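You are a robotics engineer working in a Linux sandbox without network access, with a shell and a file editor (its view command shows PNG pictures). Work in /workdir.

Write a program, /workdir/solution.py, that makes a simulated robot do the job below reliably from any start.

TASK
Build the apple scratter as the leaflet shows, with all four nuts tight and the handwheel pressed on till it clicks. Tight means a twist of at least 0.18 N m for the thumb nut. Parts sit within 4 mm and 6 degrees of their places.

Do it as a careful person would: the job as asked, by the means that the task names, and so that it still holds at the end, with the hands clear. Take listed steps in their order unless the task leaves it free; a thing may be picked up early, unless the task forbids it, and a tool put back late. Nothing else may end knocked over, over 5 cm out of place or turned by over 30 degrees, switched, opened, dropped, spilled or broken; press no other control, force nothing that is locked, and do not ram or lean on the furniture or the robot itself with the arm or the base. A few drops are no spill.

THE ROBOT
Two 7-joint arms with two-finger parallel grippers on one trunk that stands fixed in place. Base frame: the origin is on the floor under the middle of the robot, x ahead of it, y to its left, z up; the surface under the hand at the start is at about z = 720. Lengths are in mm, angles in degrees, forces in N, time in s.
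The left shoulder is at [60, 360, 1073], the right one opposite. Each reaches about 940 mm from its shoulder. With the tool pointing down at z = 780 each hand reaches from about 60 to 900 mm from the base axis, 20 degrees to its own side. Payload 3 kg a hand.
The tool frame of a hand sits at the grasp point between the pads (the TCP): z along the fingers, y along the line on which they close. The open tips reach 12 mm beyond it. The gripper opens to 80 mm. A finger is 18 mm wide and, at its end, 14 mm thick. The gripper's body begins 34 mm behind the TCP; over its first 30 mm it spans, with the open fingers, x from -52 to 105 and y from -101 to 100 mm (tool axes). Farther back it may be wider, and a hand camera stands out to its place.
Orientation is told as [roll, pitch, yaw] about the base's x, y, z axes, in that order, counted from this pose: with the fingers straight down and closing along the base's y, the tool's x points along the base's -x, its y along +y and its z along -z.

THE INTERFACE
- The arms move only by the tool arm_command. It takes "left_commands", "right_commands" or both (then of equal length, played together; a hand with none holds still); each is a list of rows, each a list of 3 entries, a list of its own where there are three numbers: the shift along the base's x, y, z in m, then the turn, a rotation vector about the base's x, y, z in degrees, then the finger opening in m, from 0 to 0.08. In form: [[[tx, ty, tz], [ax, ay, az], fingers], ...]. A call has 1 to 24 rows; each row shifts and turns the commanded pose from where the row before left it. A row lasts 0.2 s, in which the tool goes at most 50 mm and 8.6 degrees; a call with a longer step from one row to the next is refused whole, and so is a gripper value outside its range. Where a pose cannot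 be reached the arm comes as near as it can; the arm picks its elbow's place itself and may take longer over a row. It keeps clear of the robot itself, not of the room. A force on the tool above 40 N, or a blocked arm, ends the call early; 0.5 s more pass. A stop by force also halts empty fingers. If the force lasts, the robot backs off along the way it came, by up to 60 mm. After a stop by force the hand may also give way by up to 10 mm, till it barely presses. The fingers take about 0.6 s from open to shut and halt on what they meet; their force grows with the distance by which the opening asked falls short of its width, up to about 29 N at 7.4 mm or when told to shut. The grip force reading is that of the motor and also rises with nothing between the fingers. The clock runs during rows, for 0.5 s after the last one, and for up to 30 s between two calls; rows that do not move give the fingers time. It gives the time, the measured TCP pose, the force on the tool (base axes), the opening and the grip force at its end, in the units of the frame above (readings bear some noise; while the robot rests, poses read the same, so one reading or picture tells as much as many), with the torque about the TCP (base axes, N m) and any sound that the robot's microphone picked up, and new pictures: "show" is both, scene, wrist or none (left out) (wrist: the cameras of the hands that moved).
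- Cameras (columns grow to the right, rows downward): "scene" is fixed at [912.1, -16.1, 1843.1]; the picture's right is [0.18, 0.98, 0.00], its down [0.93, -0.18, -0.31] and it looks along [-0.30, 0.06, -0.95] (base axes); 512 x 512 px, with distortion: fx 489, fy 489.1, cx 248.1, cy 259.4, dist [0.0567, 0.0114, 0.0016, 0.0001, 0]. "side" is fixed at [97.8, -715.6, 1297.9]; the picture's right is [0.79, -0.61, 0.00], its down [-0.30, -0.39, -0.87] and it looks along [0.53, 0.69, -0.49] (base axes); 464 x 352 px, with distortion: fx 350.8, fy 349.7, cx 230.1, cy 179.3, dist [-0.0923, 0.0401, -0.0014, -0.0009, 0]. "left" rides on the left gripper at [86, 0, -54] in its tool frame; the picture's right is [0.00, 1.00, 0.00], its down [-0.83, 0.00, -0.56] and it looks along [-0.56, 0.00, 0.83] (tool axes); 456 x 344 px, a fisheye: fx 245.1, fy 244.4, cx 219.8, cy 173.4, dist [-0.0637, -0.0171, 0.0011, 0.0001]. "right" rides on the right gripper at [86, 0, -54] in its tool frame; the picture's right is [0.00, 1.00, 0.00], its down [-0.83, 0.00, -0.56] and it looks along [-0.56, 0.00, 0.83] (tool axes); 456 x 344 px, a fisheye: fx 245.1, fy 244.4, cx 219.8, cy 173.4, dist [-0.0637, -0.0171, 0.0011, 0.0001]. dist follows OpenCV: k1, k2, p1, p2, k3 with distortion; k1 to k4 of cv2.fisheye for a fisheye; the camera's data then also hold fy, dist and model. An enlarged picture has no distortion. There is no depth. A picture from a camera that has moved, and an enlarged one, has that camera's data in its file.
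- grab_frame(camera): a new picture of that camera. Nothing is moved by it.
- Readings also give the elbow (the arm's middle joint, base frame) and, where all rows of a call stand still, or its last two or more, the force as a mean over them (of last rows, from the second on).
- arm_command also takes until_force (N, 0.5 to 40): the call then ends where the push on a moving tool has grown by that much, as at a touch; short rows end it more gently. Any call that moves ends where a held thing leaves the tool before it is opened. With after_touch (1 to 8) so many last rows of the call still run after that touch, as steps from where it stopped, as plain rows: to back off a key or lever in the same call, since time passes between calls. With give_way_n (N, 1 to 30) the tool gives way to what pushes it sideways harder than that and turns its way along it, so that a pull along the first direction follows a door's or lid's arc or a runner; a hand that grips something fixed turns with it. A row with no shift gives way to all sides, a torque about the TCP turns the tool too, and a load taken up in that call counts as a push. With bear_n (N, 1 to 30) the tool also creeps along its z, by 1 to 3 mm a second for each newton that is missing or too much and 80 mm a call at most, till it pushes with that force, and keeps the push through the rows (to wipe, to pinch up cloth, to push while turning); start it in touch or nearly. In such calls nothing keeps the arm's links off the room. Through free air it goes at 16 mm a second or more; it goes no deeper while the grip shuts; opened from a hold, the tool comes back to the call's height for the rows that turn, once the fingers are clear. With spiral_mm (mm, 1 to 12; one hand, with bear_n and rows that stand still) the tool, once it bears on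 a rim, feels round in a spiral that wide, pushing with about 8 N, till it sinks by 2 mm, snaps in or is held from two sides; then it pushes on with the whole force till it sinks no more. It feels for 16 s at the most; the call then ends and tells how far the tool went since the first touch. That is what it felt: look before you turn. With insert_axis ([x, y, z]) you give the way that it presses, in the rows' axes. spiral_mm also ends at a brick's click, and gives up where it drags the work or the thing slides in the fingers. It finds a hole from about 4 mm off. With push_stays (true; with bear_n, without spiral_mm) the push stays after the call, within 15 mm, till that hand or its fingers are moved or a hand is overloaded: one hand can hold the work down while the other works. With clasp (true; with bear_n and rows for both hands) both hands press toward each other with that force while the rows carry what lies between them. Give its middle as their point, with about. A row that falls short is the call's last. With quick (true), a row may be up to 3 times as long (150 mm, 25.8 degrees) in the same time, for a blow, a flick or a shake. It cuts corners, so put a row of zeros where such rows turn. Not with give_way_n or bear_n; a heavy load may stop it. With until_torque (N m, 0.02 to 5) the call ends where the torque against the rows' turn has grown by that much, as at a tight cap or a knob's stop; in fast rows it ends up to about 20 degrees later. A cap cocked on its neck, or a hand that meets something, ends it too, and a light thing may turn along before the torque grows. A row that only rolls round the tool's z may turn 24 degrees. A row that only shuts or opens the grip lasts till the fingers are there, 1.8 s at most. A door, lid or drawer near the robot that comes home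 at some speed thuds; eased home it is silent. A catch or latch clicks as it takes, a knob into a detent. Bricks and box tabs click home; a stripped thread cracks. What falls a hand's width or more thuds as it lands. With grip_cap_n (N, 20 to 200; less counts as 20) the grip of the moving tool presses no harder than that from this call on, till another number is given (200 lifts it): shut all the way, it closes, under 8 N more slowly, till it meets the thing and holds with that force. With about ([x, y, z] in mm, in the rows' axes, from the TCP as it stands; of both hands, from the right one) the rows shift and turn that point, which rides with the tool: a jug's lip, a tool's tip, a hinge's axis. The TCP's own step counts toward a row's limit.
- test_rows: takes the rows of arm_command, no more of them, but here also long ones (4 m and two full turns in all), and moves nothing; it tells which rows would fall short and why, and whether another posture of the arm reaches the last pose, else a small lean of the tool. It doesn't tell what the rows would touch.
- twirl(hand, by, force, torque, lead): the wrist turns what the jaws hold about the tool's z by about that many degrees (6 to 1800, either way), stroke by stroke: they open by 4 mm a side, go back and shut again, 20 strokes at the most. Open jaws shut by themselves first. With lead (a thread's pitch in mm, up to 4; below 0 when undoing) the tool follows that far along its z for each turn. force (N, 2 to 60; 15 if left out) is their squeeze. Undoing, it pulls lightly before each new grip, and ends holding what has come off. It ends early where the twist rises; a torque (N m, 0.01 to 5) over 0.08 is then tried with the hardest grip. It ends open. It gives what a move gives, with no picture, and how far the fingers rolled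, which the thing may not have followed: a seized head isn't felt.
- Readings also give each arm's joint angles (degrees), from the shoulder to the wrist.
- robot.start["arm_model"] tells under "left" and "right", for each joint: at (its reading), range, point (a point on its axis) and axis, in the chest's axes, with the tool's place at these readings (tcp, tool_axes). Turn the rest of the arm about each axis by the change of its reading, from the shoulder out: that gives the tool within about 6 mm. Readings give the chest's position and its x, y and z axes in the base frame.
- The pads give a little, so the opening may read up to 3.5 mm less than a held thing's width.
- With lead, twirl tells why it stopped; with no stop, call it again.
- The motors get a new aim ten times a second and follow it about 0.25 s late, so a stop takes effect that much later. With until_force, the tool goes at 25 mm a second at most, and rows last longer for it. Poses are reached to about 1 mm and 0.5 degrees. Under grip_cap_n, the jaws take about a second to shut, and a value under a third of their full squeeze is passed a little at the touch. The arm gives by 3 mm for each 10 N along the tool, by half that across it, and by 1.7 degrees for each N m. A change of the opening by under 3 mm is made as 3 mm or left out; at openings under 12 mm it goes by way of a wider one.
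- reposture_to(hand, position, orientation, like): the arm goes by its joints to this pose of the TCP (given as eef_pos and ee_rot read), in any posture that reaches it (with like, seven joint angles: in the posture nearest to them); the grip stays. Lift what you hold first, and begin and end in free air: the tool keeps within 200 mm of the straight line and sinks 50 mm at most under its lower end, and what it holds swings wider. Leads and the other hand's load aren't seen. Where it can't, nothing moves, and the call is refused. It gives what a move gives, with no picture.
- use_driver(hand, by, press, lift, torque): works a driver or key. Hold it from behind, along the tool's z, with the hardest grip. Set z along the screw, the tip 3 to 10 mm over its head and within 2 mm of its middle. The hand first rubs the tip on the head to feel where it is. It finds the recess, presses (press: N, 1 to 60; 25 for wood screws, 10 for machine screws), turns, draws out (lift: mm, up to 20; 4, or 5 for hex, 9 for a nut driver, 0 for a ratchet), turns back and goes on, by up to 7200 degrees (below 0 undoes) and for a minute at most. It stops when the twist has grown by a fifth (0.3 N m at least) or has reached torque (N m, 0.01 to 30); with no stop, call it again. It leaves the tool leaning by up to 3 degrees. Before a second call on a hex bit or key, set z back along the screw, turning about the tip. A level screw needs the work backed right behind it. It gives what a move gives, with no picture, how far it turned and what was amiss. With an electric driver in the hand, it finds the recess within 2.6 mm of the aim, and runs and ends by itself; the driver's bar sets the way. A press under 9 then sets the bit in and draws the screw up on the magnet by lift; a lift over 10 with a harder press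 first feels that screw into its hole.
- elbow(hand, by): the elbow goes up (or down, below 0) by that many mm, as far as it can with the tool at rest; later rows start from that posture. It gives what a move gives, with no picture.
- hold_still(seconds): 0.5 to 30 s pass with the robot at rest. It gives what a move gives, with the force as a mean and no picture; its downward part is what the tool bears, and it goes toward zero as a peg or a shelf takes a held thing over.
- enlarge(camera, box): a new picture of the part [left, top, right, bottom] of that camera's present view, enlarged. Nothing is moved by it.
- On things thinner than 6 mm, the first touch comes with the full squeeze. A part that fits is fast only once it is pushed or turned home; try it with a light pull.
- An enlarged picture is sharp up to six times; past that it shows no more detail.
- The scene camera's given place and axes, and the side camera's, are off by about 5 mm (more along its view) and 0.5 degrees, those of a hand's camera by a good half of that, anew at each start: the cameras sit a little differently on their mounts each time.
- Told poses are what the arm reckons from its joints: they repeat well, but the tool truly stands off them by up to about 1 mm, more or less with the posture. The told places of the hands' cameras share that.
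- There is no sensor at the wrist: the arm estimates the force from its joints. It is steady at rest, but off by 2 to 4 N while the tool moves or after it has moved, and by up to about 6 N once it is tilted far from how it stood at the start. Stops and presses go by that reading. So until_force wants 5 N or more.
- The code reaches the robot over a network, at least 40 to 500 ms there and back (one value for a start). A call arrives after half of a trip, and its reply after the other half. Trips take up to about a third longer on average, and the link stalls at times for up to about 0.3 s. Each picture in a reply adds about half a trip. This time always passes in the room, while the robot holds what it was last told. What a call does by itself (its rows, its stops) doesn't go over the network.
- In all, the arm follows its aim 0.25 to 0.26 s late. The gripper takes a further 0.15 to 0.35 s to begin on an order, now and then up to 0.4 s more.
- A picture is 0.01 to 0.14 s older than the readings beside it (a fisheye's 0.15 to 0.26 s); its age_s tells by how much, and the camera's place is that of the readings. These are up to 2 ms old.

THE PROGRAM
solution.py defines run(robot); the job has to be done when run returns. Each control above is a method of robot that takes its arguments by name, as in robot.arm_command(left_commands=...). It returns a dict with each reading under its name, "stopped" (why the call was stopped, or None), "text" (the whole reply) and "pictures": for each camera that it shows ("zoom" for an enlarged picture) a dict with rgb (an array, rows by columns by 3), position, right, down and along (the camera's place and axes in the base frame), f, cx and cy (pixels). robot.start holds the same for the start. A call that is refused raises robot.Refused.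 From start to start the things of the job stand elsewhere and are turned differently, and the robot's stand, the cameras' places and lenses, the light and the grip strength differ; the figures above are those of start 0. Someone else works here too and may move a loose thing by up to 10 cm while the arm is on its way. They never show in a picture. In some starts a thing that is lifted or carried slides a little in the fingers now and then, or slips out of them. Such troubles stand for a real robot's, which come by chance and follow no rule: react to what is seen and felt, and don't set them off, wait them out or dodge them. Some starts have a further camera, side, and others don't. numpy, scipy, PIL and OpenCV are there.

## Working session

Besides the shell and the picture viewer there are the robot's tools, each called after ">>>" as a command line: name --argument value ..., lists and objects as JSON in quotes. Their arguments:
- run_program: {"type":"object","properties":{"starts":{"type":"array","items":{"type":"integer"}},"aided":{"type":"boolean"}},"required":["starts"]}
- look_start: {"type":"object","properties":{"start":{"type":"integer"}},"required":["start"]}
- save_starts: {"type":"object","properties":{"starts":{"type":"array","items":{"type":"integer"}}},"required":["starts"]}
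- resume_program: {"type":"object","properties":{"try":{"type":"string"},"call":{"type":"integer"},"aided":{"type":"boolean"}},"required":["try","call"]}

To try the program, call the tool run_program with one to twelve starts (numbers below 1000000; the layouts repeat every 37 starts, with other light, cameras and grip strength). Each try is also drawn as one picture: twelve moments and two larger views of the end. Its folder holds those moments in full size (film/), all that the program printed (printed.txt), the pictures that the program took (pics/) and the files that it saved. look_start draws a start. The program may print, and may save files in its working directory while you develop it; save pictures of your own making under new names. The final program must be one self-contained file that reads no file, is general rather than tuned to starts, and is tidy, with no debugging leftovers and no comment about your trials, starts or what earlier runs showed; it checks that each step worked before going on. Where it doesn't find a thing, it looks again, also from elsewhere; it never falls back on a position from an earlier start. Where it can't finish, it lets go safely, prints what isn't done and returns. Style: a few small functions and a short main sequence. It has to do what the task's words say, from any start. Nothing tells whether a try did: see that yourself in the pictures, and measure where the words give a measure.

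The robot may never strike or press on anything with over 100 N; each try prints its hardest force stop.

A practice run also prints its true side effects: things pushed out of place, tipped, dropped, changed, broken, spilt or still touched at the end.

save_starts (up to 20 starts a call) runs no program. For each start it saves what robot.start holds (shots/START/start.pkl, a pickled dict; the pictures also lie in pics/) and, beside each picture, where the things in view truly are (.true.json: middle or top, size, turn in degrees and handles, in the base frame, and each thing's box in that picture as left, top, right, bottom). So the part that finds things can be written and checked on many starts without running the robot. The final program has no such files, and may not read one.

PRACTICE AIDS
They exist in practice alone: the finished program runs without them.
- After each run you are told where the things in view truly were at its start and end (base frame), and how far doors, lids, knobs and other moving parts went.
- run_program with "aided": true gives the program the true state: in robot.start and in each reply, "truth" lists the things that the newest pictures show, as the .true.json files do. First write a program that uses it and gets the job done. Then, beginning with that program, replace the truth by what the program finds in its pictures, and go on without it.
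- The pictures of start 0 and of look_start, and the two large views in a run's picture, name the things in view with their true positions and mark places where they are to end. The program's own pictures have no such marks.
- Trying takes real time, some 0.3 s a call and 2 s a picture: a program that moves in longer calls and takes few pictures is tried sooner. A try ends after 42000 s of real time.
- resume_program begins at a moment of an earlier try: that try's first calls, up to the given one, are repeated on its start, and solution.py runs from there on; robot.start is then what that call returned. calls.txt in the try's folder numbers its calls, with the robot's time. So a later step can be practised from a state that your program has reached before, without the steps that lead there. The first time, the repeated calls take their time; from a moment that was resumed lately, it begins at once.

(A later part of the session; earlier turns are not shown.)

>>> run_program --starts '[0,3,4,5,6,7,8,11,13,18,20,26]' --aided true

```text
start 0: the program ran to its end; ended at 4989 s after 1997 calls; force stops 0; side effects: none; picture: runs/028_start0/film.png
truly, at the start (base frame, mm): scratter base middle [624.0, 48.0, 801.0], turned -102.0 degrees; pulp dish middle [713.0, 444.0, 735.0], turned 170.0 degrees; oak cheek middle [566.0, 181.0, 770.0], turned -93.0 degrees; top rail middle [585.0, -92.0, 731.0], turned -94.0 degrees; bronze bush middle [439.0, 39.0, 733.0], turned -150.0 degrees; oak cheek middle [571.0, 238.0, 770.0], turned 90.0 degrees; top rail middle [508.0, -144.0, 731.0], turned -90.0 degrees; bronze bush middle [317.0, -88.0, 733.0], turned -82.0 degrees; breast board middle [550.0, 350.0, 768.0], turned 0.0 degrees; breast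 board middle [550.0, 310.0, 768.0], turned 0.0 degrees; studded drum middle [741.0, 259.0, 758.0], turned 180.0 degrees; green hopper middle [526.0, -296.0, 751.0], turned 30.0 degrees; thumb nut middle [640.0, -143.0, 731.0], turned 31.0 degrees; thumb nut middle [786.0, -3.0, 731.0], turned -24.0 degrees; thumb nut middle [790.0, -60.0, 731.0], turned -126.0 degrees; thumb nut middle [786.0, 98.0, 731.0], turned -17.0 degrees
truly, at the end (base frame, mm): scratter base middle [624.0, 48.0, 801.0], turned -102.0 degrees; pulp dish middle [624.0, 47.0, 750.0], turned 78.0 degrees; oak cheek middle [637.0, 106.0, 790.0], turned 78.0 degrees; top rail middle [380.0, -20.0, 731.0], turned -135.0 degrees; bronze bush middle [547.0, -130.0, 733.0], turned 123.0 degrees; oak cheek middle [611.0, -11.0, 790.0], turned -102.0 degrees; top rail middle [509.0, -163.0, 731.0], turned -92.0 degrees; bronze bush middle [611.0, -11.0, 827.0], turned -102.0 degrees; breast board middle [550.0, 350.0, 768.0], turned 0.0 degrees; breast board middle [550.0, 310.0, 768.0], turned 0.0 degrees; studded drum middle [741.0, 259.0, 758.0], turned -180.0 degrees; green hopper middle [526.0, -297.0, 751.0], turned 30.0 degrees; thumb nut middle [640.0, -143.0, 731.0], turned 31.0 degrees; thumb nut middle [560.0, 479.0, 731.0], turned -174.0 degrees; thumb nut middle [680.0, -239.0, 731.0], turned 54.0 degrees; thumb nut middle [340.0, -196.0, 731.0], turned -2.0 degrees
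SLIP cheek
Trouble: harness slip
Trouble: the left hand was stopped: stopped in row 7 (left hand): the held thing left the tool; the commanded pose is now the measured one
Trouble: the left hand was stopped: stopped in row 7 (left hand): the held thing left the tool; the commanded pose is now the measured one
Trouble: the cheek has turned in the fingers
SLIP bush
Trouble: harness slip
Trouble: no way to take a bush to its place
Trouble: no way to take a bush to its place
Trouble: no way to take a bush to its place
Trouble: no way to take a bush to its place
Trouble: no way to take a bush to its place
Trouble: no way to take a bush to its place
Trouble: no way to take a bush to its place
Trouble: no way to take a bush to its place
Trouble: no way to take a bush to its place
Trouble: no way to take a bush to its place
Trouble: no way to take a bush to its place
Not done: bush, board, board, drum, rail, rail, hopper, nut, nut, nut, nut, wheel

start 3: the program ran to its end; ended at 1346 s after 660 calls; force stops 0; side effects: none; picture: runs/028_start3/film.png
truly, at the start (base frame, mm): scratter base middle [621.0, 11.0, 801.0], turned -92.0 degrees; pulp dish middle [541.0, 424.0, 735.0], turned -109.0 degrees; oak cheek middle [611.0, 141.0, 770.0], turned -90.0 degrees; top rail middle [711.0, -124.0, 731.0], turned -96.0 degrees; bronze bush middle [427.0, -306.0, 733.0], turned -82.0 degrees; oak cheek middle [611.0, 201.0, 770.0], turned 86.0 degrees; top rail middle [601.0, -179.0, 731.0], turned -88.0 degrees; bronze bush middle [445.0, 29.0, 733.0], turned 105.0 degrees; breast board middle [600.0, 300.0, 768.0], turned 0.0 degrees; breast board middle [600.0, 260.0, 768.0], turned 0.0 degrees; studded drum middle [791.0, 209.0, 758.0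], turned 180.0 degrees; green hopper middle [611.0, -373.0, 751.0], turned -83.0 degrees; thumb nut middle [847.0, -44.0, 731.0], turned -20.0 degrees; thumb nut middle [829.0, 31.0, 731.0], turned -49.0 degrees; thumb nut middle [793.0, -70.0, 731.0], turned -105.0 degrees; thumb nut middle [607.0, -251.0, 731.0], turned 137.0 degrees
truly, at the end (base frame, mm): scratter base middle [621.0, 11.0, 801.0], turned -91.0 degrees; pulp dish middle [621.0, 11.0, 750.0], turned 88.0 degrees; oak cheek middle [623.0, 71.0, 790.0], turned 88.0 degrees; top rail middle [341.0, 80.0, 731.0], turned 0.0 degrees; bronze bush middle [427.0, -306.0, 733.0], turned -82.0 degrees; oak cheek middle [611.0, 230.0, 766.0], turned 91.0 degrees; top rail middle [601.0, -179.0, 731.0], turned -88.0 degrees; bronze bush middle [445.0, 29.0, 733.0], turned 105.0 degrees; breast board middle [600.0, 300.0, 768.0], turned 0.0 degrees; breast board middle [600.0, 265.0, 768.0], turned 0.0 degrees; studded drum middle [791.0, 209.0, 758.0], turned 180.0 degrees; green hopper middle [611.0, -373.0, 751.0], turned -83.0 degrees; thumb nut middle [882.0, -116.0, 732.0], turned 94.0 degrees; thumb nut middle [419.0, 278.0, 731.0], turned -55.0 degrees; thumb nut middle [400.0, -101.0, 731.0], turned 164.0 degrees; thumb nut middle [607.0, -251.0, 731.0], turned 137.0 degrees
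SLIP wheel
Trouble: harness slip
SLIP nut
Trouble: harness slip
SLIP cheek
Trouble: harness slip
Trouble: the cheek is not where it was
Trouble: no way to take a cheek to its place
Trouble: no way to take a cheek to its place
Trouble: no way to take a cheek to its place
Trouble: no way to take a cheek to its place
Trouble: no way to take a cheek to its place
Trouble: no way to take a cheek to its place
Trouble: no way to take a cheek to its place
Trouble: no way to take a cheek to its place
Trouble: no way to take a cheek to its place
Trouble: no way to take a cheek to its place
Not done: cheek, bush, bush, board, board, drum, rail, rail, hopper, nut, nut, nut, nut, wheel

start 4: the program ran to its end; ended at 1553 s after 700 calls; force stops 0; side effects: none; picture: runs/028_start4/film.png
truly, at the start (base frame, mm): scratter base middle [632.0, 49.0, 801.0], turned -92.0 degrees; pulp dish middle [502.0, 472.0, 735.0], turned 122.0 degrees; oak cheek middle [538.0, 188.0, 770.0], turned -93.0 degrees; top rail middle [624.0, -121.0, 731.0], turned -60.0 degrees; bronze bush middle [784.0, -352.0, 733.0], turned 145.0 degrees; oak cheek middle [573.0, 251.0, 770.0], turned 81.0 degrees; top rail middle [376.0, 60.0, 731.0], turned -48.0 degrees; bronze bush middle [482.0, -308.0, 733.0], turned 69.0 degrees; breast board middle [600.0, 350.0, 768.0], turned 0.0 degrees; breast board middle [600.0, 310.0, 768.0], turned 0.0 degrees; studded drum middle [791.0, 259.0, 758.0], turned 180.0 degrees; green hopper middle [654.0, -301.0, 751.0], turned -2.0 degrees; thumb nut middle [833.0, -97.0, 731.0], turned -113.0 degrees; thumb nut middle [707.0, 259.0, 731.0], turned 69.0 degrees; thumb nut middle [826.0, -9.0, 731.0], turned -155.0 degrees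; thumb nut middle [792.0, 66.0, 731.0], turned 15.0 degrees
truly, at the end (base frame, mm): scratter base middle [632.0, 49.0, 801.0], turned -92.0 degrees; pulp dish middle [632.0, 48.0, 750.0], turned 89.0 degrees; oak cheek middle [634.0, 108.0, 790.0], turned 88.0 degrees; top rail middle [624.0, -121.0, 731.0], turned -60.0 degrees; bronze bush middle [420.0, -80.0, 733.0], turned -180.0 degrees; oak cheek middle [521.0, -499.0, 815.0], turned 45.0 degrees; top rail middle [373.0, 57.0, 731.0], turned -48.0 degrees; bronze bush middle [482.0, -308.0, 733.0], turned 69.0 degrees; breast board middle [600.0, 350.0, 768.0], turned 0.0 degrees; breast board middle [601.0, 304.0, 768.0], turned 0.0 degrees; studded drum middle [791.0, 259.0, 758.0], turned 180.0 degrees; green hopper middle [654.0, -301.0, 751.0], turned -2.0 degrees; thumb nut middle [400.0, -199.0, 731.0], turned -128.0 degrees; thumb nut middle [707.0, 259.0, 731.0], turned 69.0 degrees; thumb nut middle [379.0, -380.0, 731.0], turned -50.0 degrees; thumb nut middle [720.0, 463.0, 731.0], turned -159.0 degrees
Trouble: the hand does not get at the dish
SLIP cheek
Trouble: harness slip
Trouble: the fingertips do not get at the cheek
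Trouble: the cheek is not where it was
Trouble: the right hand falls short
Trouble: the right hand falls short
Trouble: the right hand falls short
Trouble: no way to take a cheek to its place
Trouble: no way to take a cheek to its place
Trouble: no way to take a cheek to its place
Trouble: no way to take a cheek to its place
Trouble: no way to take a cheek to its place
Not done: cheek, bush, bush, board, board, drum, rail, rail, hopper, nut, nut, nut, nut, wheel

start 5: the program ran to its end; ended at 4055 s after 1927 calls; force stops 1, the hardest at 40 N; side effects: none; picture: runs/028_start5/film.png
truly, at the start (base frame, mm): scratter base middle [616.0, 113.0, 801.0], turned -99.0 degrees; pulp dish middle [587.0, 561.0, 735.0], turned 24.0 degrees; oak cheek middle [632.0, 247.0, 770.0], turned -83.0 degrees; top rail middle [415.0, -243.0, 731.0], turned 53.0 degrees; bronze bush middle [454.0, 55.0, 733.0], turned 47.0 degrees; oak cheek middle [618.0, 306.0, 770.0], turned 85.0 degrees; top rail middle [576.0, -106.0, 731.0], turned -79.0 degrees; bronze bush middle [787.0, 7.0, 733.0], turned 14.0 degrees; breast board middle [600.0, 400.0, 768.0], turned 0.0 degrees; breast board middle [600.0, 360.0, 768.0], turned 0.0 degrees; studded drum middle [791.0, 309.0, 758.0], turned 180.0 degrees; green hopper middle [624.0, -274.0, 751.0], turned -7.0 degrees; thumb nut middle [760.0, -65.0, 731.0], turned -65.0 degrees; thumb nut middle [848.0, 174.0, 731.0], turned -126.0 degrees; thumb nut middle [617.0, -42.0, 731.0], turned 49.0 degrees; thumb nut middle [865.0, -53.0, 731.0], turned 63.0 degrees
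truly, at the end (base frame, mm): scratter base middle [617.0, 112.0, 801.0], turned -98.0 degrees; pulp dish middle [617.0, 111.0, 750.0], turned -99.0 degrees; oak cheek middle [607.0, 52.0, 790.0], turned -98.0 degrees; top rail middle [625.0, 170.0, 851.0], turned 82.0 degrees; bronze bush middle [607.0, 52.0, 827.0], turned 82.0 degrees; oak cheek middle [625.0, 171.0, 790.0], turned 82.0 degrees; top rail middle [608.0, 52.0, 851.0], turned -98.0 degrees; bronze bush middle [626.0, 171.0, 827.0], turned -98.0 degrees; breast board middle [654.0, 107.0, 820.0], turned -99.0 degrees; breast board middle [579.0, 118.0, 820.0], turned -99.0 degrees; studded drum middle [614.0, 95.0, 833.0], turned -9.0 degrees; green hopper middle [617.0, 111.0, 893.0], turned 82.0 degrees; thumb nut middle [687.0, 40.0, 881.0], turned 33.0 degrees; thumb nut middle [529.0, 64.0, 881.0], turned -78.0 degrees; thumb nut middle [546.0, 183.0, 881.0], turned -29.0 degrees; thumb nut middle [704.0, 159.0, 881.0], turned 82.0 degrees
SLIP dish
Trouble: harness slip
SLIP cheek
Trouble: harness slip
Trouble: the left hand was stopped: stopped in row 12 (left hand): the held thing left the tool; the commanded pose is now the measured one
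Trouble: the left hand was stopped: stopped in row 18 (left hand): the held thing left the tool; the commanded pose is now the measured one
SLIP bush
Trouble: harness slip
Trouble: the right hand was stopped: stopped in row 13 (right hand): the held thing left the tool; the commanded pose is now the measured one
Trouble: the left hand was stopped: stopped in row 7 (left hand): the held thing left the tool; the commanded pose is now the measured one
Trouble: the board is not where it was
Trouble: the rail is not where it was
Trouble: the right hand was stopped: stopped in row 7 (right hand): the force on the tool passed its limit at 40 N (the readings are from after the stop); the commanded pose is now the measured one
Trouble: the hopper has turned in the fingers
SLIP nut
Trouble: harness slip
Trouble: the left hand was stopped: stopped in row 13 (left hand): the held thing left the tool; the commanded pose is now the measured one
Trouble: the right hand was stopped: stopped in row 23 (right hand): the held thing left the tool; the commanded pose is now the measured one
The scratter is built.

start 6: the program ran to its end; ended at 1712 s after 694 calls; force stops 0; side effects: none; picture: runs/028_start6/film.png
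truly, at the start (base frame, mm): scratter base middle [590.0, -46.0, 801.0], turned -87.0 degrees; pulp dish middle [645.0, 421.0, 735.0], turned 141.0 degrees; oak cheek middle [513.0, 86.0, 770.0], turned -89.0 degrees; top rail middle [550.0, -205.0, 731.0], turned -87.0 degrees; bronze bush middle [428.0, -317.0, 733.0], turned -20.0 degrees; oak cheek middle [571.0, 167.0, 770.0], turned 89.0 degrees; top rail middle [791.0, -59.0, 731.0], turned -2.0 degrees; bronze bush middle [444.0, -453.0, 733.0], turned -46.0 degrees; breast board middle [550.0, 250.0, 768.0], turned 0.0 degrees; breast board middle [550.0, 210.0, 768.0], turned 0.0 degrees; studded drum middle [741.0, 159.0, 758.0], turned 180.0 degrees; green hopper middle [585.0, -378.0, 751.0], turned 5.0 degrees; thumb nut middle [807.0, 151.0, 731.0], turned 71.0 degrees; thumb nut middle [642.0, 89.0, 731.0], turned 79.0 degrees; thumb nut middle [770.0, -203.0, 731.0], turned 102.0 degrees; thumb nut middle [399.0, -63.0, 731.0], turned -39.0 degrees
truly, at the end (base frame, mm): scratter base middle [590.0, -46.0, 801.0], turned -87.0 degrees; pulp dish middle [590.0, -46.0, 750.0], turned 93.0 degrees; oak cheek middle [659.0, -203.0, 748.0], turned -72.0 degrees; top rail middle [340.0, -220.0, 731.0], turned 0.0 degrees; bronze bush middle [668.0, -238.0, 733.0], turned 25.0 degrees; oak cheek middle [587.0, 14.0, 790.0], turned 93.0 degrees; top rail middle [353.0, 46.0, 731.0], turned -135.0 degrees; bronze bush middle [444.0, -453.0, 733.0], turned -46.0 degrees; breast board middle [550.0, 250.0, 768.0], turned 0.0 degrees; breast board middle [550.0, 210.0, 768.0], turned 0.0 degrees; studded drum middle [741.0, 159.0, 758.0], turned 180.0 degrees; green hopper middle [585.0, -378.0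, 751.0], turned 5.0 degrees; thumb nut middle [807.0, 151.0, 731.0], turned 71.0 degrees; thumb nut middle [419.0, 100.0, 731.0], turned 4.0 degrees; thumb nut middle [360.0, 200.0, 731.0], turned 87.0 degrees; thumb nut middle [399.0, -63.0, 731.0], turned -39.0 degrees
Trouble: the right hand was stopped: stopped in row 7 (right hand): the held thing left the tool; the commanded pose is now the measured one
SLIP dish
Trouble: harness slip
Trouble: the cheek has turned in the fingers
SLIP cheek
Trouble: harness slip
Trouble: no way to take a cheek to its place
Trouble: no way to take a cheek to its place
Trouble: no way to take a cheek to its place
Trouble: no way to take a cheek to its place
Trouble: no way to take a cheek to its place
Trouble: no way to take a cheek to its place
Trouble: no way to take a cheek to its place
Trouble: no way to take a cheek to its place
Trouble: no way to take a cheek to its place
Not done: cheek, bush, bush, board, board, drum, rail, rail, hopper, nut, nut, nut, nut, wheel

start 7: the program ran to its end; ended at 3061 s after 1295 calls; force stops 0; side effects: none; picture: runs/028_start7/film.png
truly, at the start (base frame, mm): scratter base middle [629.0, 19.0, 801.0], turned -87.0 degrees; pulp dish middle [753.0, 399.0, 735.0], turned 126.0 degrees; oak cheek middle [613.0, 153.0, 770.0], turned -88.0 degrees; top rail middle [439.0, 35.0, 731.0], turned 170.0 degrees; bronze bush middle [463.0, -246.0, 733.0], turned -6.0 degrees; oak cheek middle [638.0, 202.0, 770.0], turned 91.0 degrees; top rail middle [579.0, -193.0, 731.0], turned -6.0 degrees; bronze bush middle [819.0, -34.0, 733.0], turned 168.0 degrees; breast board middle [600.0, 300.0, 768.0], turned 0.0 degrees; breast board middle [600.0, 260.0, 768.0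], turned 0.0 degrees; studded drum middle [791.0, 209.0, 758.0], turned 180.0 degrees; green hopper middle [654.0, -443.0, 751.0], turned -170.0 degrees; thumb nut middle [796.0, 40.0, 731.0], turned -12.0 degrees; thumb nut middle [794.0, -91.0, 731.0], turned 17.0 degrees; thumb nut middle [520.0, -126.0, 731.0], turned 99.0 degrees; thumb nut middle [523.0, -352.0, 731.0], turned 161.0 degrees
truly, at the end (base frame, mm): scratter base middle [628.0, 19.0, 801.0], turned -87.0 degrees; pulp dish middle [628.0, 19.0, 750.0], turned 93.0 degrees; oak cheek middle [625.0, 78.0, 790.0], turned 93.0 degrees; top rail middle [625.0, 79.0, 851.0], turned 93.0 degrees; bronze bush middle [631.0, -42.0, 827.0], turned -87.0 degrees; oak cheek middle [631.0, -41.0, 790.0], turned -87.0 degrees; top rail middle [631.0, -41.0, 851.0], turned -87.0 degrees; bronze bush middle [625.0, 79.0, 827.0], turned -87.0 degrees; breast board middle [667.0, 20.0, 820.0], turned 93.0 degrees; breast board middle [591.0, 16.0, 820.0], turned 93.0 degrees; studded drum middle [629.0, 1.0, 833.0], turned -177.0 degrees; green hopper middle [629.0, 19.0, 893.0], turned -87.0 degrees; thumb nut middle [711.0, -37.0, 881.0], turned -6.0 degrees; thumb nut middle [545.0, 75.0, 881.0], turned 124.0 degrees; thumb nut middle [551.0, -45.0, 881.0], turned 157.0 degrees; thumb nut middle [705.0, 83.0, 881.0], turned -15.0 degrees
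Trouble: the fingers missed the bush
SLIP cheek
Trouble: harness slip
SLIP board
Trouble: harness slip
Trouble: the left hand falls short
Trouble: the right hand was stopped: stopped in row 7 (right hand): the held thing left the tool; the commanded pose is now the measured one
SLIP nut
Trouble: harness slip
The scratter is built.

start 8: the program ran to its end; ended at 1838 s after 956 calls; force stops 0; side effects: none; picture: runs/028_start8/film.png
truly, at the start (base frame, mm): scratter base middle [592.0, -74.0, 801.0], turned -92.0 degrees; pulp dish middle [610.0, 366.0, 735.0], turned -150.0 degrees; oak cheek middle [578.0, 65.0, 770.0], turned -79.0 degrees; top rail middle [357.0, -73.0, 731.0], turned 2.0 degrees; bronze bush middle [717.0, -261.0, 733.0], turned 11.0 degrees; oak cheek middle [589.0, 163.0, 770.0], turned 95.0 degrees; top rail middle [591.0, -257.0, 731.0], turned -90.0 degrees; bronze bush middle [310.0, -294.0, 733.0], turned 19.0 degrees; breast board middle [550.0, 250.0, 768.0], turned 0.0 degrees; breast board middle [550.0, 210.0, 768.0], turned 0.0 degrees; studded drum middle [741.0, 159.0, 758.0], turned 180.0 degrees; green hopper middle [635.0, -419.0, 751.0], turned 150.0 degrees; thumb nut middle [709.0, -206.0, 731.0], turned 135.0 degrees; thumb nut middle [755.0, -93.0, 731.0], turned -15.0 degrees; thumb nut middle [626.0, -210.0, 731.0], turned -9.0 degrees; thumb nut middle [781.0, -251.0, 731.0], turned 54.0 degrees
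truly, at the end (base frame, mm): scratter base middle [592.0, -75.0, 801.0], turned -92.0 degrees; pulp dish middle [592.0, -75.0, 750.0], turned 88.0 degrees; oak cheek middle [595.0, -15.0, 790.0], turned 88.0 degrees; top rail middle [357.0, -73.0, 731.0], turned 2.0 degrees; bronze bush middle [595.0, -15.0, 827.0], turned 88.0 degrees; oak cheek middle [590.0, -134.0, 790.0], turned -92.0 degrees; top rail middle [591.0, -257.0, 731.0], turned -90.0 degrees; bronze bush middle [591.0, -134.0, 827.0], turned -93.0 degrees; breast board middle [631.0, -77.0, 820.0], turned -92.0 degrees; breast board middle [339.0, 279.0, 773.0], turned -45.0 degrees; studded drum middle [741.0, 159.0, 758.0], turned -180.0 degrees; green hopper middle [635.0, -419.0, 751.0], turned 150.0 degrees; thumb nut middle [420.0, -98.0, 731.0], turned 178.0 degrees; thumb nut middle [379.0, 141.0, 731.0], turned 73.0 degrees; thumb nut middle [440.0, -359.0, 731.0], turned 67.0 degrees; thumb nut middle [781.0, -251.0, 731.0], turned 54.0 degrees
SLIP bush
Trouble: harness slip
SLIP dish
Trouble: harness slip
Trouble: the right hand was stopped: stopped in row 6 (right hand): the held thing left the tool; the commanded pose is now the measured one
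Trouble: the left hand falls short
Trouble: the left hand falls short
Trouble: the left hand falls short
Trouble: the left hand falls short
Trouble: no way to take a board to its place
Trouble: no way to take a board to its place
Trouble: no way to take a board to its place
Trouble: no way to take a board to its place
Trouble: no way to take a board to its place
Trouble: no way to take a board to its place
Trouble: no way to take a board to its place
Not done: board, drum, rail, rail, hopper, nut, nut, nut, nut, wheel

start 11: the program ran to its end; ended at 3798 s after 1817 calls; force stops 1, the hardest at 40 N; side effects: none; picture: runs/028_start11/film.png
truly, at the start (base frame, mm): scratter base middle [512.0, 4.0, 801.0], turned 77.0 degrees; pulp dish middle [549.0, 411.0, 735.0], turned 20.0 degrees; oak cheek middle [605.0, 147.0, 770.0], turned -93.0 degrees; top rail middle [615.0, -137.0, 731.0], turned -92.0 degrees; bronze bush middle [456.0, -371.0, 733.0], turned 160.0 degrees; oak cheek middle [598.0, 211.0, 770.0], turned 83.0 degrees; top rail middle [685.0, -201.0, 731.0], turned -78.0 degrees; bronze bush middle [380.0, -215.0, 733.0], turned 21.0 degrees; breast board middle [600.0, 300.0, 768.0], turned 0.0 degrees; breast board middle [600.0, 260.0, 768.0], turned 0.0 degrees; studded drum middle [791.0, 209.0, 758.0], turned 180.0 degrees; green hopper middle [623.0, -370.0, 751.0], turned 18.0 degrees; thumb nut middle [719.0, 20.0, 731.0], turned 146.0 degrees; thumb nut middle [771.0, -11.0, 731.0], turned 3.0 degrees; thumb nut middle [753.0, -101.0, 731.0], turned -144.0 degrees; thumb nut middle [810.0, -121.0, 731.0], turned 122.0 degrees
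truly, at the end (base frame, mm): scratter base middle [508.0, 3.0, 801.0], turned 78.0 degrees; pulp dish middle [509.0, 3.0, 750.0], turned -102.0 degrees; oak cheek middle [495.0, -55.0, 790.0], turned -102.0 degrees; top rail middle [521.0, 61.0, 851.0], turned 78.0 degrees; bronze bush middle [495.0, -55.0, 827.0], turned 78.0 degrees; oak cheek middle [521.0, 62.0, 790.0], turned 78.0 degrees; top rail middle [495.0, -55.0, 851.0], turned 78.0 degrees; bronze bush middle [521.0, 62.0, 827.0], turned -102.0 degrees; breast board middle [471.0, 11.0, 820.0], turned -103.0 degrees; breast board middle [545.0, -5.0, 820.0], turned -103.0 degrees; studded drum middle [512.0, 18.0, 833.0], turned -12.0 degrees; green hopper middle [508.0, 4.0, 893.0], turned 78.0 degrees; thumb nut middle [417.0, -38.0, 881.0], turned -177.0 degrees; thumb nut middle [442.0, 79.0, 881.0], turned -26.0 degrees; thumb nut middle [599.0, 45.0, 881.0], turned -44.0 degrees; thumb nut middle [573.0, -72.0, 881.0], turned -172.0 degrees
SLIP nut
Trouble: harness slip
Trouble: the wheel is not where it was
SLIP cheek
Trouble: harness slip
SLIP bush
Trouble: harness slip
Trouble: the bush is not where it was
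SLIP drum
Trouble: harness slip
SLIP rail
Trouble: harness slip
Trouble: the rail is not where it was
SLIP hopper
Trouble: harness slip
Trouble: the nut is not where it was
SLIP wheel
Trouble: harness slip
Trouble: the fingertips do not get at the wheel
Trouble: the fingertips do not get at the wheel
Trouble: the fingertips do not get at the wheel
Trouble: the wheel is not where it was
Trouble: the wheel is not where it was
Trouble: no way to take a wheel to its place
Trouble: no way to take a wheel to its place
Trouble: no way to take a wheel to its place
Trouble: no way to take a wheel to its place
Trouble: no way to take a wheel to its place
Not done: wheel

start 13: the program ran to its end; ended at 4631 s after 2189 calls; force stops 0; side effects: none; picture: runs/028_start13/film.png
truly, at the start (base frame, mm): scratter base middle [626.0, 111.0, 801.0], turned -92.0 degrees; pulp dish middle [674.0, 580.0, 735.0], turned -40.0 degrees; oak cheek middle [582.0, 233.0, 770.0], turned -92.0 degrees; top rail middle [383.0, -54.0, 731.0], turned -92.0 degrees; bronze bush middle [547.0, -50.0, 733.0], turned 40.0 degrees; oak cheek middle [554.0, 299.0, 770.0], turned 81.0 degrees; top rail middle [421.0, 103.0, 731.0], turned 2.0 degrees; bronze bush middle [374.0, -116.0, 733.0], turned 135.0 degrees; breast board middle [550.0, 400.0, 768.0], turned 0.0 degrees; breast board middle [550.0, 360.0, 768.0], turned 0.0 degrees; studded drum middle [741.0, 309.0, 758.0], turned 180.0 degrees; green hopper middle [573.0, -249.0, 751.0], turned -172.0 degrees; thumb nut middle [581.0, -105.0, 731.0], turned -99.0 degrees; thumb nut middle [809.0, -7.0, 731.0], turned 91.0 degrees; thumb nut middle [712.0, -50.0, 731.0], turned 94.0 degrees; thumb nut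 middle [800.0, 174.0, 731.0], turned -87.0 degrees
truly, at the end (base frame, mm): scratter base middle [626.0, 111.0, 801.0], turned -92.0 degrees; pulp dish middle [627.0, 110.0, 750.0], turned -92.0 degrees; oak cheek middle [629.0, 170.0, 790.0], turned 88.0 degrees; top rail middle [629.0, 170.0, 851.0], turned 88.0 degrees; bronze bush middle [629.0, 170.0, 827.0], turned 88.0 degrees; oak cheek middle [624.0, 51.0, 790.0], turned -92.0 degrees; top rail middle [624.0, 51.0, 851.0], turned -92.0 degrees; bronze bush middle [624.0, 51.0, 827.0], turned -92.0 degrees; breast board middle [665.0, 109.0, 820.0], turned -92.0 degrees; breast board middle [589.0, 112.0, 820.0], turned -92.0 degrees; studded drum middle [626.0, 94.0, 833.0], turned -2.0 degrees; green hopper middle [627.0, 111.0, 893.0], turned -92.0 degrees; thumb nut middle [544.0, 54.0, 881.0], turned -61.0 degrees; thumb nut middle [708.0, 168.0, 881.0], turned -77.0 degrees; thumb nut middle [704.0, 48.0, 881.0], turned 133.0 degrees; thumb nut middle [549.0, 173.0, 881.0], turned 9.0 degrees
SLIP nut
Trouble: harness slip
Trouble: the hand does not get at the nut
Trouble: the hand does not get at the nut
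Trouble: the hand does not get at the nut
Trouble: the hand does not get at the nut
Trouble: the left hand was stopped: stopped in row 6 (left hand): the held thing left the tool; the commanded pose is now the measured one
Trouble: the left hand was stopped: stopped in row 14 (left hand): the held thing left the tool; the commanded pose is now the measured one
Trouble: the hand does not get at the nut
Trouble: the hand does not get at the nut
Trouble: the hand does not get at the nut
Trouble: the bush has turned in the fingers
SLIP bush
Trouble: harness slip
Trouble: the bush has turned in the fingers
Trouble: the bush has turned in the fingers
SLIP drum
Trouble: harness slip
SLIP rail
Trouble: harness slip
Trouble: the nut is not where it was
Trouble: the nut is not where it was
Trouble: the nut is not where it was
Trouble: the right hand was stopped: stopped in row 8 (right hand): the held thing left the tool; the commanded pose is now the measured one
The scratter is built.

start 18: the program ran to its end; ended at 7984 s after 3383 calls; force stops 2, the hardest at 48 N; side effects: none; picture: runs/028_start18/film.png
truly, at the start (base frame, mm): scratter base middle [641.0, 106.0, 801.0], turned -93.0 degrees; pulp dish middle [514.0, 616.0, 735.0], turned -65.0 degrees; oak cheek middle [626.0, 253.0, 770.0], turned -89.0 degrees; top rail middle [429.0, 107.0, 731.0], turned -159.0 degrees; bronze bush middle [787.0, 10.0, 733.0], turned 129.0 degrees; oak cheek middle [645.0, 297.0, 770.0], turned 90.0 degrees; top rail middle [478.0, -111.0, 731.0], turned -70.0 degrees; bronze bush middle [414.0, -279.0, 733.0], turned -149.0 degrees; breast board middle [600.0, 400.0, 768.0], turned 0.0 degrees; breast board middle [600.0, 360.0, 768.0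], turned 0.0 degrees; studded drum middle [791.0, 309.0, 758.0], turned 180.0 degrees; green hopper middle [689.0, -188.0, 751.0], turned 19.0 degrees; thumb nut middle [676.0, -31.0, 731.0], turned 45.0 degrees; thumb nut middle [620.0, -33.0, 731.0], turned -10.0 degrees; thumb nut middle [732.0, -15.0, 731.0], turned 13.0 degrees; thumb nut middle [787.0, 106.0, 731.0], turned -161.0 degrees
truly, at the end (base frame, mm): scratter base middle [641.0, 106.0, 801.0], turned -93.0 degrees; pulp dish middle [642.0, 105.0, 750.0], turned 87.0 degrees; oak cheek middle [645.0, 166.0, 790.0], turned 87.0 degrees; top rail middle [601.0, -421.0, 731.0], turned 45.0 degrees; bronze bush middle [638.0, 47.0, 827.0], turned -94.0 degrees; oak cheek middle [638.0, 46.0, 790.0], turned -93.0 degrees; top rail middle [478.0, -111.0, 731.0], turned -70.0 degrees; bronze bush middle [645.0, 166.0, 827.0], turned -93.0 degrees; breast board middle [600.0, 400.0, 768.0], turned 0.0 degrees; breast board middle [600.0, 365.0, 768.0], turned 0.0 degrees; studded drum middle [791.0, 309.0, 758.0], turned 180.0 degrees; green hopper middle [689.0, -188.0, 751.0], turned 19.0 degrees; thumb nut middle [500.0, 519.0, 731.0], turned 107.0 degrees; thumb nut middle [339.0, -1.0, 731.0], turned 5.0 degrees; thumb nut middle [694.0, -115.0, 739.0], turned -2.0 degrees; thumb nut middle [680.0, 519.0, 731.0], turned 79.0 degrees
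SLIP nut
Trouble: harness slip
SLIP wheel
Trouble: harness slip
SLIP cheek
Trouble: harness slip
Trouble: the cheek is not where it was
Trouble: the cheek is not where it was
Trouble: the cheek is not where it was
Trouble: the left hand falls short
Trouble: the left hand falls short
Trouble: the cheek does not go in
Trouble: the bush is not where it was
Trouble: the board is not where it was
Trouble: no way to take a board to its place
Trouble: no way to take a board to its place
Trouble: no way to take a board to its place
Trouble: no way to take a board to its place
Trouble: no way to take a board to its place
Trouble: the right hand was stopped: stopped in row 13 (right hand): the force on the tool passed its limit at 48 N (the readings are from after the stop); the commanded pose is now the measured one
Trouble: no way to take a board to its place
Trouble: no way to take a board to its place
Trouble: no way to take a board to its place
Trouble: the right hand was stopped: stopped in row 9 (right hand): the force on the tool passed its limit at 40 N (the readings are from after the stop); the commanded pose is now the measured one
Not done: board, board, drum, rail, rail, hopper, nut, nut, nut, nut, wheel

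start 20: the program ran to its end; ended at 3646 s after 1664 calls; force stops 0; side effects: none; picture: runs/028_start20/film.png
truly, at the start (base frame, mm): scratter base middle [628.0, 40.0, 801.0], turned -95.0 degrees; pulp dish middle [436.0, 498.0, 735.0], turned 55.0 degrees; oak cheek middle [557.0, 189.0, 770.0], turned -93.0 degrees; top rail middle [427.0, 113.0, 731.0], turned 2.0 degrees; bronze bush middle [700.0, -87.0, 733.0], turned -145.0 degrees; oak cheek middle [486.0, 241.0, 770.0], turned 91.0 degrees; top rail middle [291.0, -248.0, 731.0], turned 52.0 degrees; bronze bush middle [528.0, -87.0, 733.0], turned 151.0 degrees; breast board middle [550.0, 350.0, 768.0], turned 0.0 degrees; breast board middle [550.0, 310.0, 768.0], turned 0.0 degrees; studded drum middle [741.0, 259.0, 758.0], turned 180.0 degrees; green hopper middle [569.0, -274.0, 751.0], turned -2.0 degrees; thumb nut middle [802.0, -39.0, 731.0], turned 180.0 degrees; thumb nut middle [781.0, 60.0, 731.0], turned 122.0 degrees; thumb nut middle [679.0, -193.0, 731.0], turned 171.0 degrees; thumb nut middle [693.0, -269.0, 731.0], turned -1.0 degrees
truly, at the end (base frame, mm): scratter base middle [624.0, 41.0, 801.0], turned -93.0 degrees; pulp dish middle [625.0, 40.0, 750.0], turned -93.0 degrees; oak cheek middle [629.0, 100.0, 790.0], turned 87.0 degrees; top rail middle [627.0, 100.0, 851.0], turned -93.0 degrees; bronze bush middle [621.0, -19.0, 827.0], turned 87.0 degrees; oak cheek middle [621.0, -19.0, 790.0], turned -93.0 degrees; top rail middle [621.0, -19.0, 851.0], turned -93.0 degrees; bronze bush middle [629.0, 100.0, 827.0], turned -94.0 degrees; breast board middle [663.0, 38.0, 820.0], turned -94.0 degrees; breast board middle [587.0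, 42.0, 820.0], turned -94.0 degrees; studded drum middle [624.0, 24.0, 833.0], turned -4.0 degrees; green hopper middle [625.0, 40.0, 893.0], turned -93.0 degrees; thumb nut middle [541.0, -15.0, 881.0], turned -119.0 degrees; thumb nut middle [829.0, 57.0, 731.0], turned 66.0 degrees; thumb nut middle [548.0, 105.0, 881.0], turned -179.0 degrees; thumb nut middle [701.0, -24.0, 881.0], turned -19.0 degrees
Trouble: the left hand was stopped: stopped in row 8 (left hand): the held thing left the tool; the commanded pose is now the measured one
Trouble: the hand does not get at the rail
SLIP cheek
Trouble: harness slip
SLIP bush
Trouble: harness slip
Trouble: the bush is not where it was
SLIP drum
Trouble: harness slip
SLIP nut
Trouble: harness slip
Trouble: no way to take a nut to its place
Trouble: no way to take a nut to its place
Trouble: no way to take a nut to its place
Trouble: no way to take a nut to its place
Trouble: no way to take a nut to its place
Trouble: no way to take a nut to its place
Trouble: no way to take a nut to its place
Trouble: no way to take a nut to its place
Trouble: no way to take a nut to its place
Trouble: no way to take a nut to its place
Trouble: no way to take a nut to its place
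Not done: nut, wheel

start 26: the program ran to its end; ended at 4946 s after 2313 calls; force stops 0; side effects: none; picture: runs/028_start26/film.png
truly, at the start (base frame, mm): scratter base middle [683.0, -38.0, 801.0], turned -91.0 degrees; pulp dish middle [401.0, 179.0, 735.0], turned 74.0 degrees; oak cheek middle [593.0, 86.0, 770.0], turned -97.0 degrees; top rail middle [704.0, -164.0, 731.0], turned 88.0 degrees; bronze bush middle [797.0, -229.0, 733.0], turned -161.0 degrees; oak cheek middle [648.0, 164.0, 770.0], turned 92.0 degrees; top rail middle [528.0, -183.0, 731.0], turned 178.0 degrees; bronze bush middle [465.0, -457.0, 733.0], turned -134.0 degrees; breast board middle [650.0, 250.0, 768.0], turned 0.0 degrees; breast board middle [650.0, 210.0, 768.0], turned 0.0 degrees; studded drum middle [841.0, 159.0, 758.0], turned 180.0 degrees; green hopper middle [692.0, -376.0, 751.0], turned 14.0 degrees; thumb nut middle [834.0, -25.0, 731.0], turned 92.0 degrees; thumb nut middle [829.0, -163.0, 731.0], turned -3.0 degrees; thumb nut middle [914.0, 249.0, 731.0], turned 76.0 degrees; thumb nut middle [520.0, 25.0, 731.0], turned -68.0 degrees
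truly, at the end (base frame, mm): scratter base middle [684.0, -38.0, 801.0], turned -91.0 degrees; pulp dish middle [684.0, -37.0, 750.0], turned -91.0 degrees; oak cheek middle [683.0, -98.0, 790.0], turned -91.0 degrees; top rail middle [686.0, 22.0, 851.0], turned -91.0 degrees; bronze bush middle [684.0, -98.0, 827.0], turned 89.0 degrees; oak cheek middle [686.0, 21.0, 790.0], turned 89.0 degrees; top rail middle [683.0, -98.0, 851.0], turned -91.0 degrees; bronze bush middle [686.0, 22.0, 827.0], turned -91.0 degrees; breast board middle [722.0, -39.0, 820.0], turned -91.0 degrees; breast board middle [647.0, -37.0, 820.0], turned 89.0 degrees; studded drum middle [685.0, -54.0, 833.0], turned 179.0 degrees; green hopper middle [774.0, -260.0, 765.0], turned 36.0 degrees; thumb nut middle [685.0, -261.0, 733.0], turned 122.0 degrees; thumb nut middle [884.0, -80.0, 731.0], turned -63.0 degrees; thumb nut middle [485.0, 321.0, 731.0], turned -106.0 degrees; thumb nut middle [520.0, 25.0, 731.0], turned -68.0 degrees
SLIP nut
Trouble: harness slip
Trouble: the nut is not where it was
Trouble: the right hand was stopped: stopped in row 21 (right hand): the held thing left the tool; the commanded pose is now the measured one
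SLIP drum
Trouble: harness slip
SLIP cheek
Trouble: harness slip
Trouble: the left hand was stopped: stopped in row 17 (left hand): the held thing left the tool; the commanded pose is now the measured one
SLIP rail
Trouble: harness slip
Trouble: the hopper does not go in
SLIP hopper
Trouble: harness slip
Trouble: the wheel is not where it was
Trouble: the right hand falls short
Trouble: the right hand falls short
Trouble: the hopper is not where it was
Trouble: the hopper does not go in
Trouble: the hopper does not go in
Trouble: the hopper does not go in
Trouble: the hopper does not go in
Trouble: the hopper does not go in
Not done: hopper, nut, nut, nut, nut, wheel
```

```bash
cd /workdir; ls; wc -l dev/*.py; ls runs | tail -30
```

```text
__pycache__
build.sh
dev
mont.py
pics
runs
shots
solution.py
start0
tab.py
    82 dev/a_geo.py
   120 dev/b_shape.py
   135 dev/c_parts.py
   192 dev/d_edge.py
    34 dev/dv.py
    27 dev/e2.py
    35 dev/e3.py
    29 dev/e4.py
   202 dev/e_find.py
   188 dev/f_arm.py
   420 dev/g_plan.py
   193 dev/h_look.py
    70 dev/h_route.py
   330 dev/i_act.py
    76 dev/j_main.py
    28 dev/ortho.py
    73 dev/x1.py
    68 dev/x2.py
    14 dev/x2a.py
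    27 dev/x3.py
    22 dev/x4.py
    20 dev/x5.py
    17 dev/x6.py
    29 dev/xdbg.py
    20 dev/xdrop.py
    58 dev/xlib.py
    92 dev/xlog.py
    32 dev/xtruth.py
  2633 total
026_start81
026_start82
026_start83
026_start84
026_start85
026_start88
027_start1
027_start10
027_start12
027_start14
027_start15
027_start17
027_start19
027_start2
027_start21
027_start22
027_start26
027_start9
028_start0
028_start11
028_start13
028_start18
028_start20
028_start26
028_start3
028_start4
028_start5
028_start6
028_start7
028_start8
```

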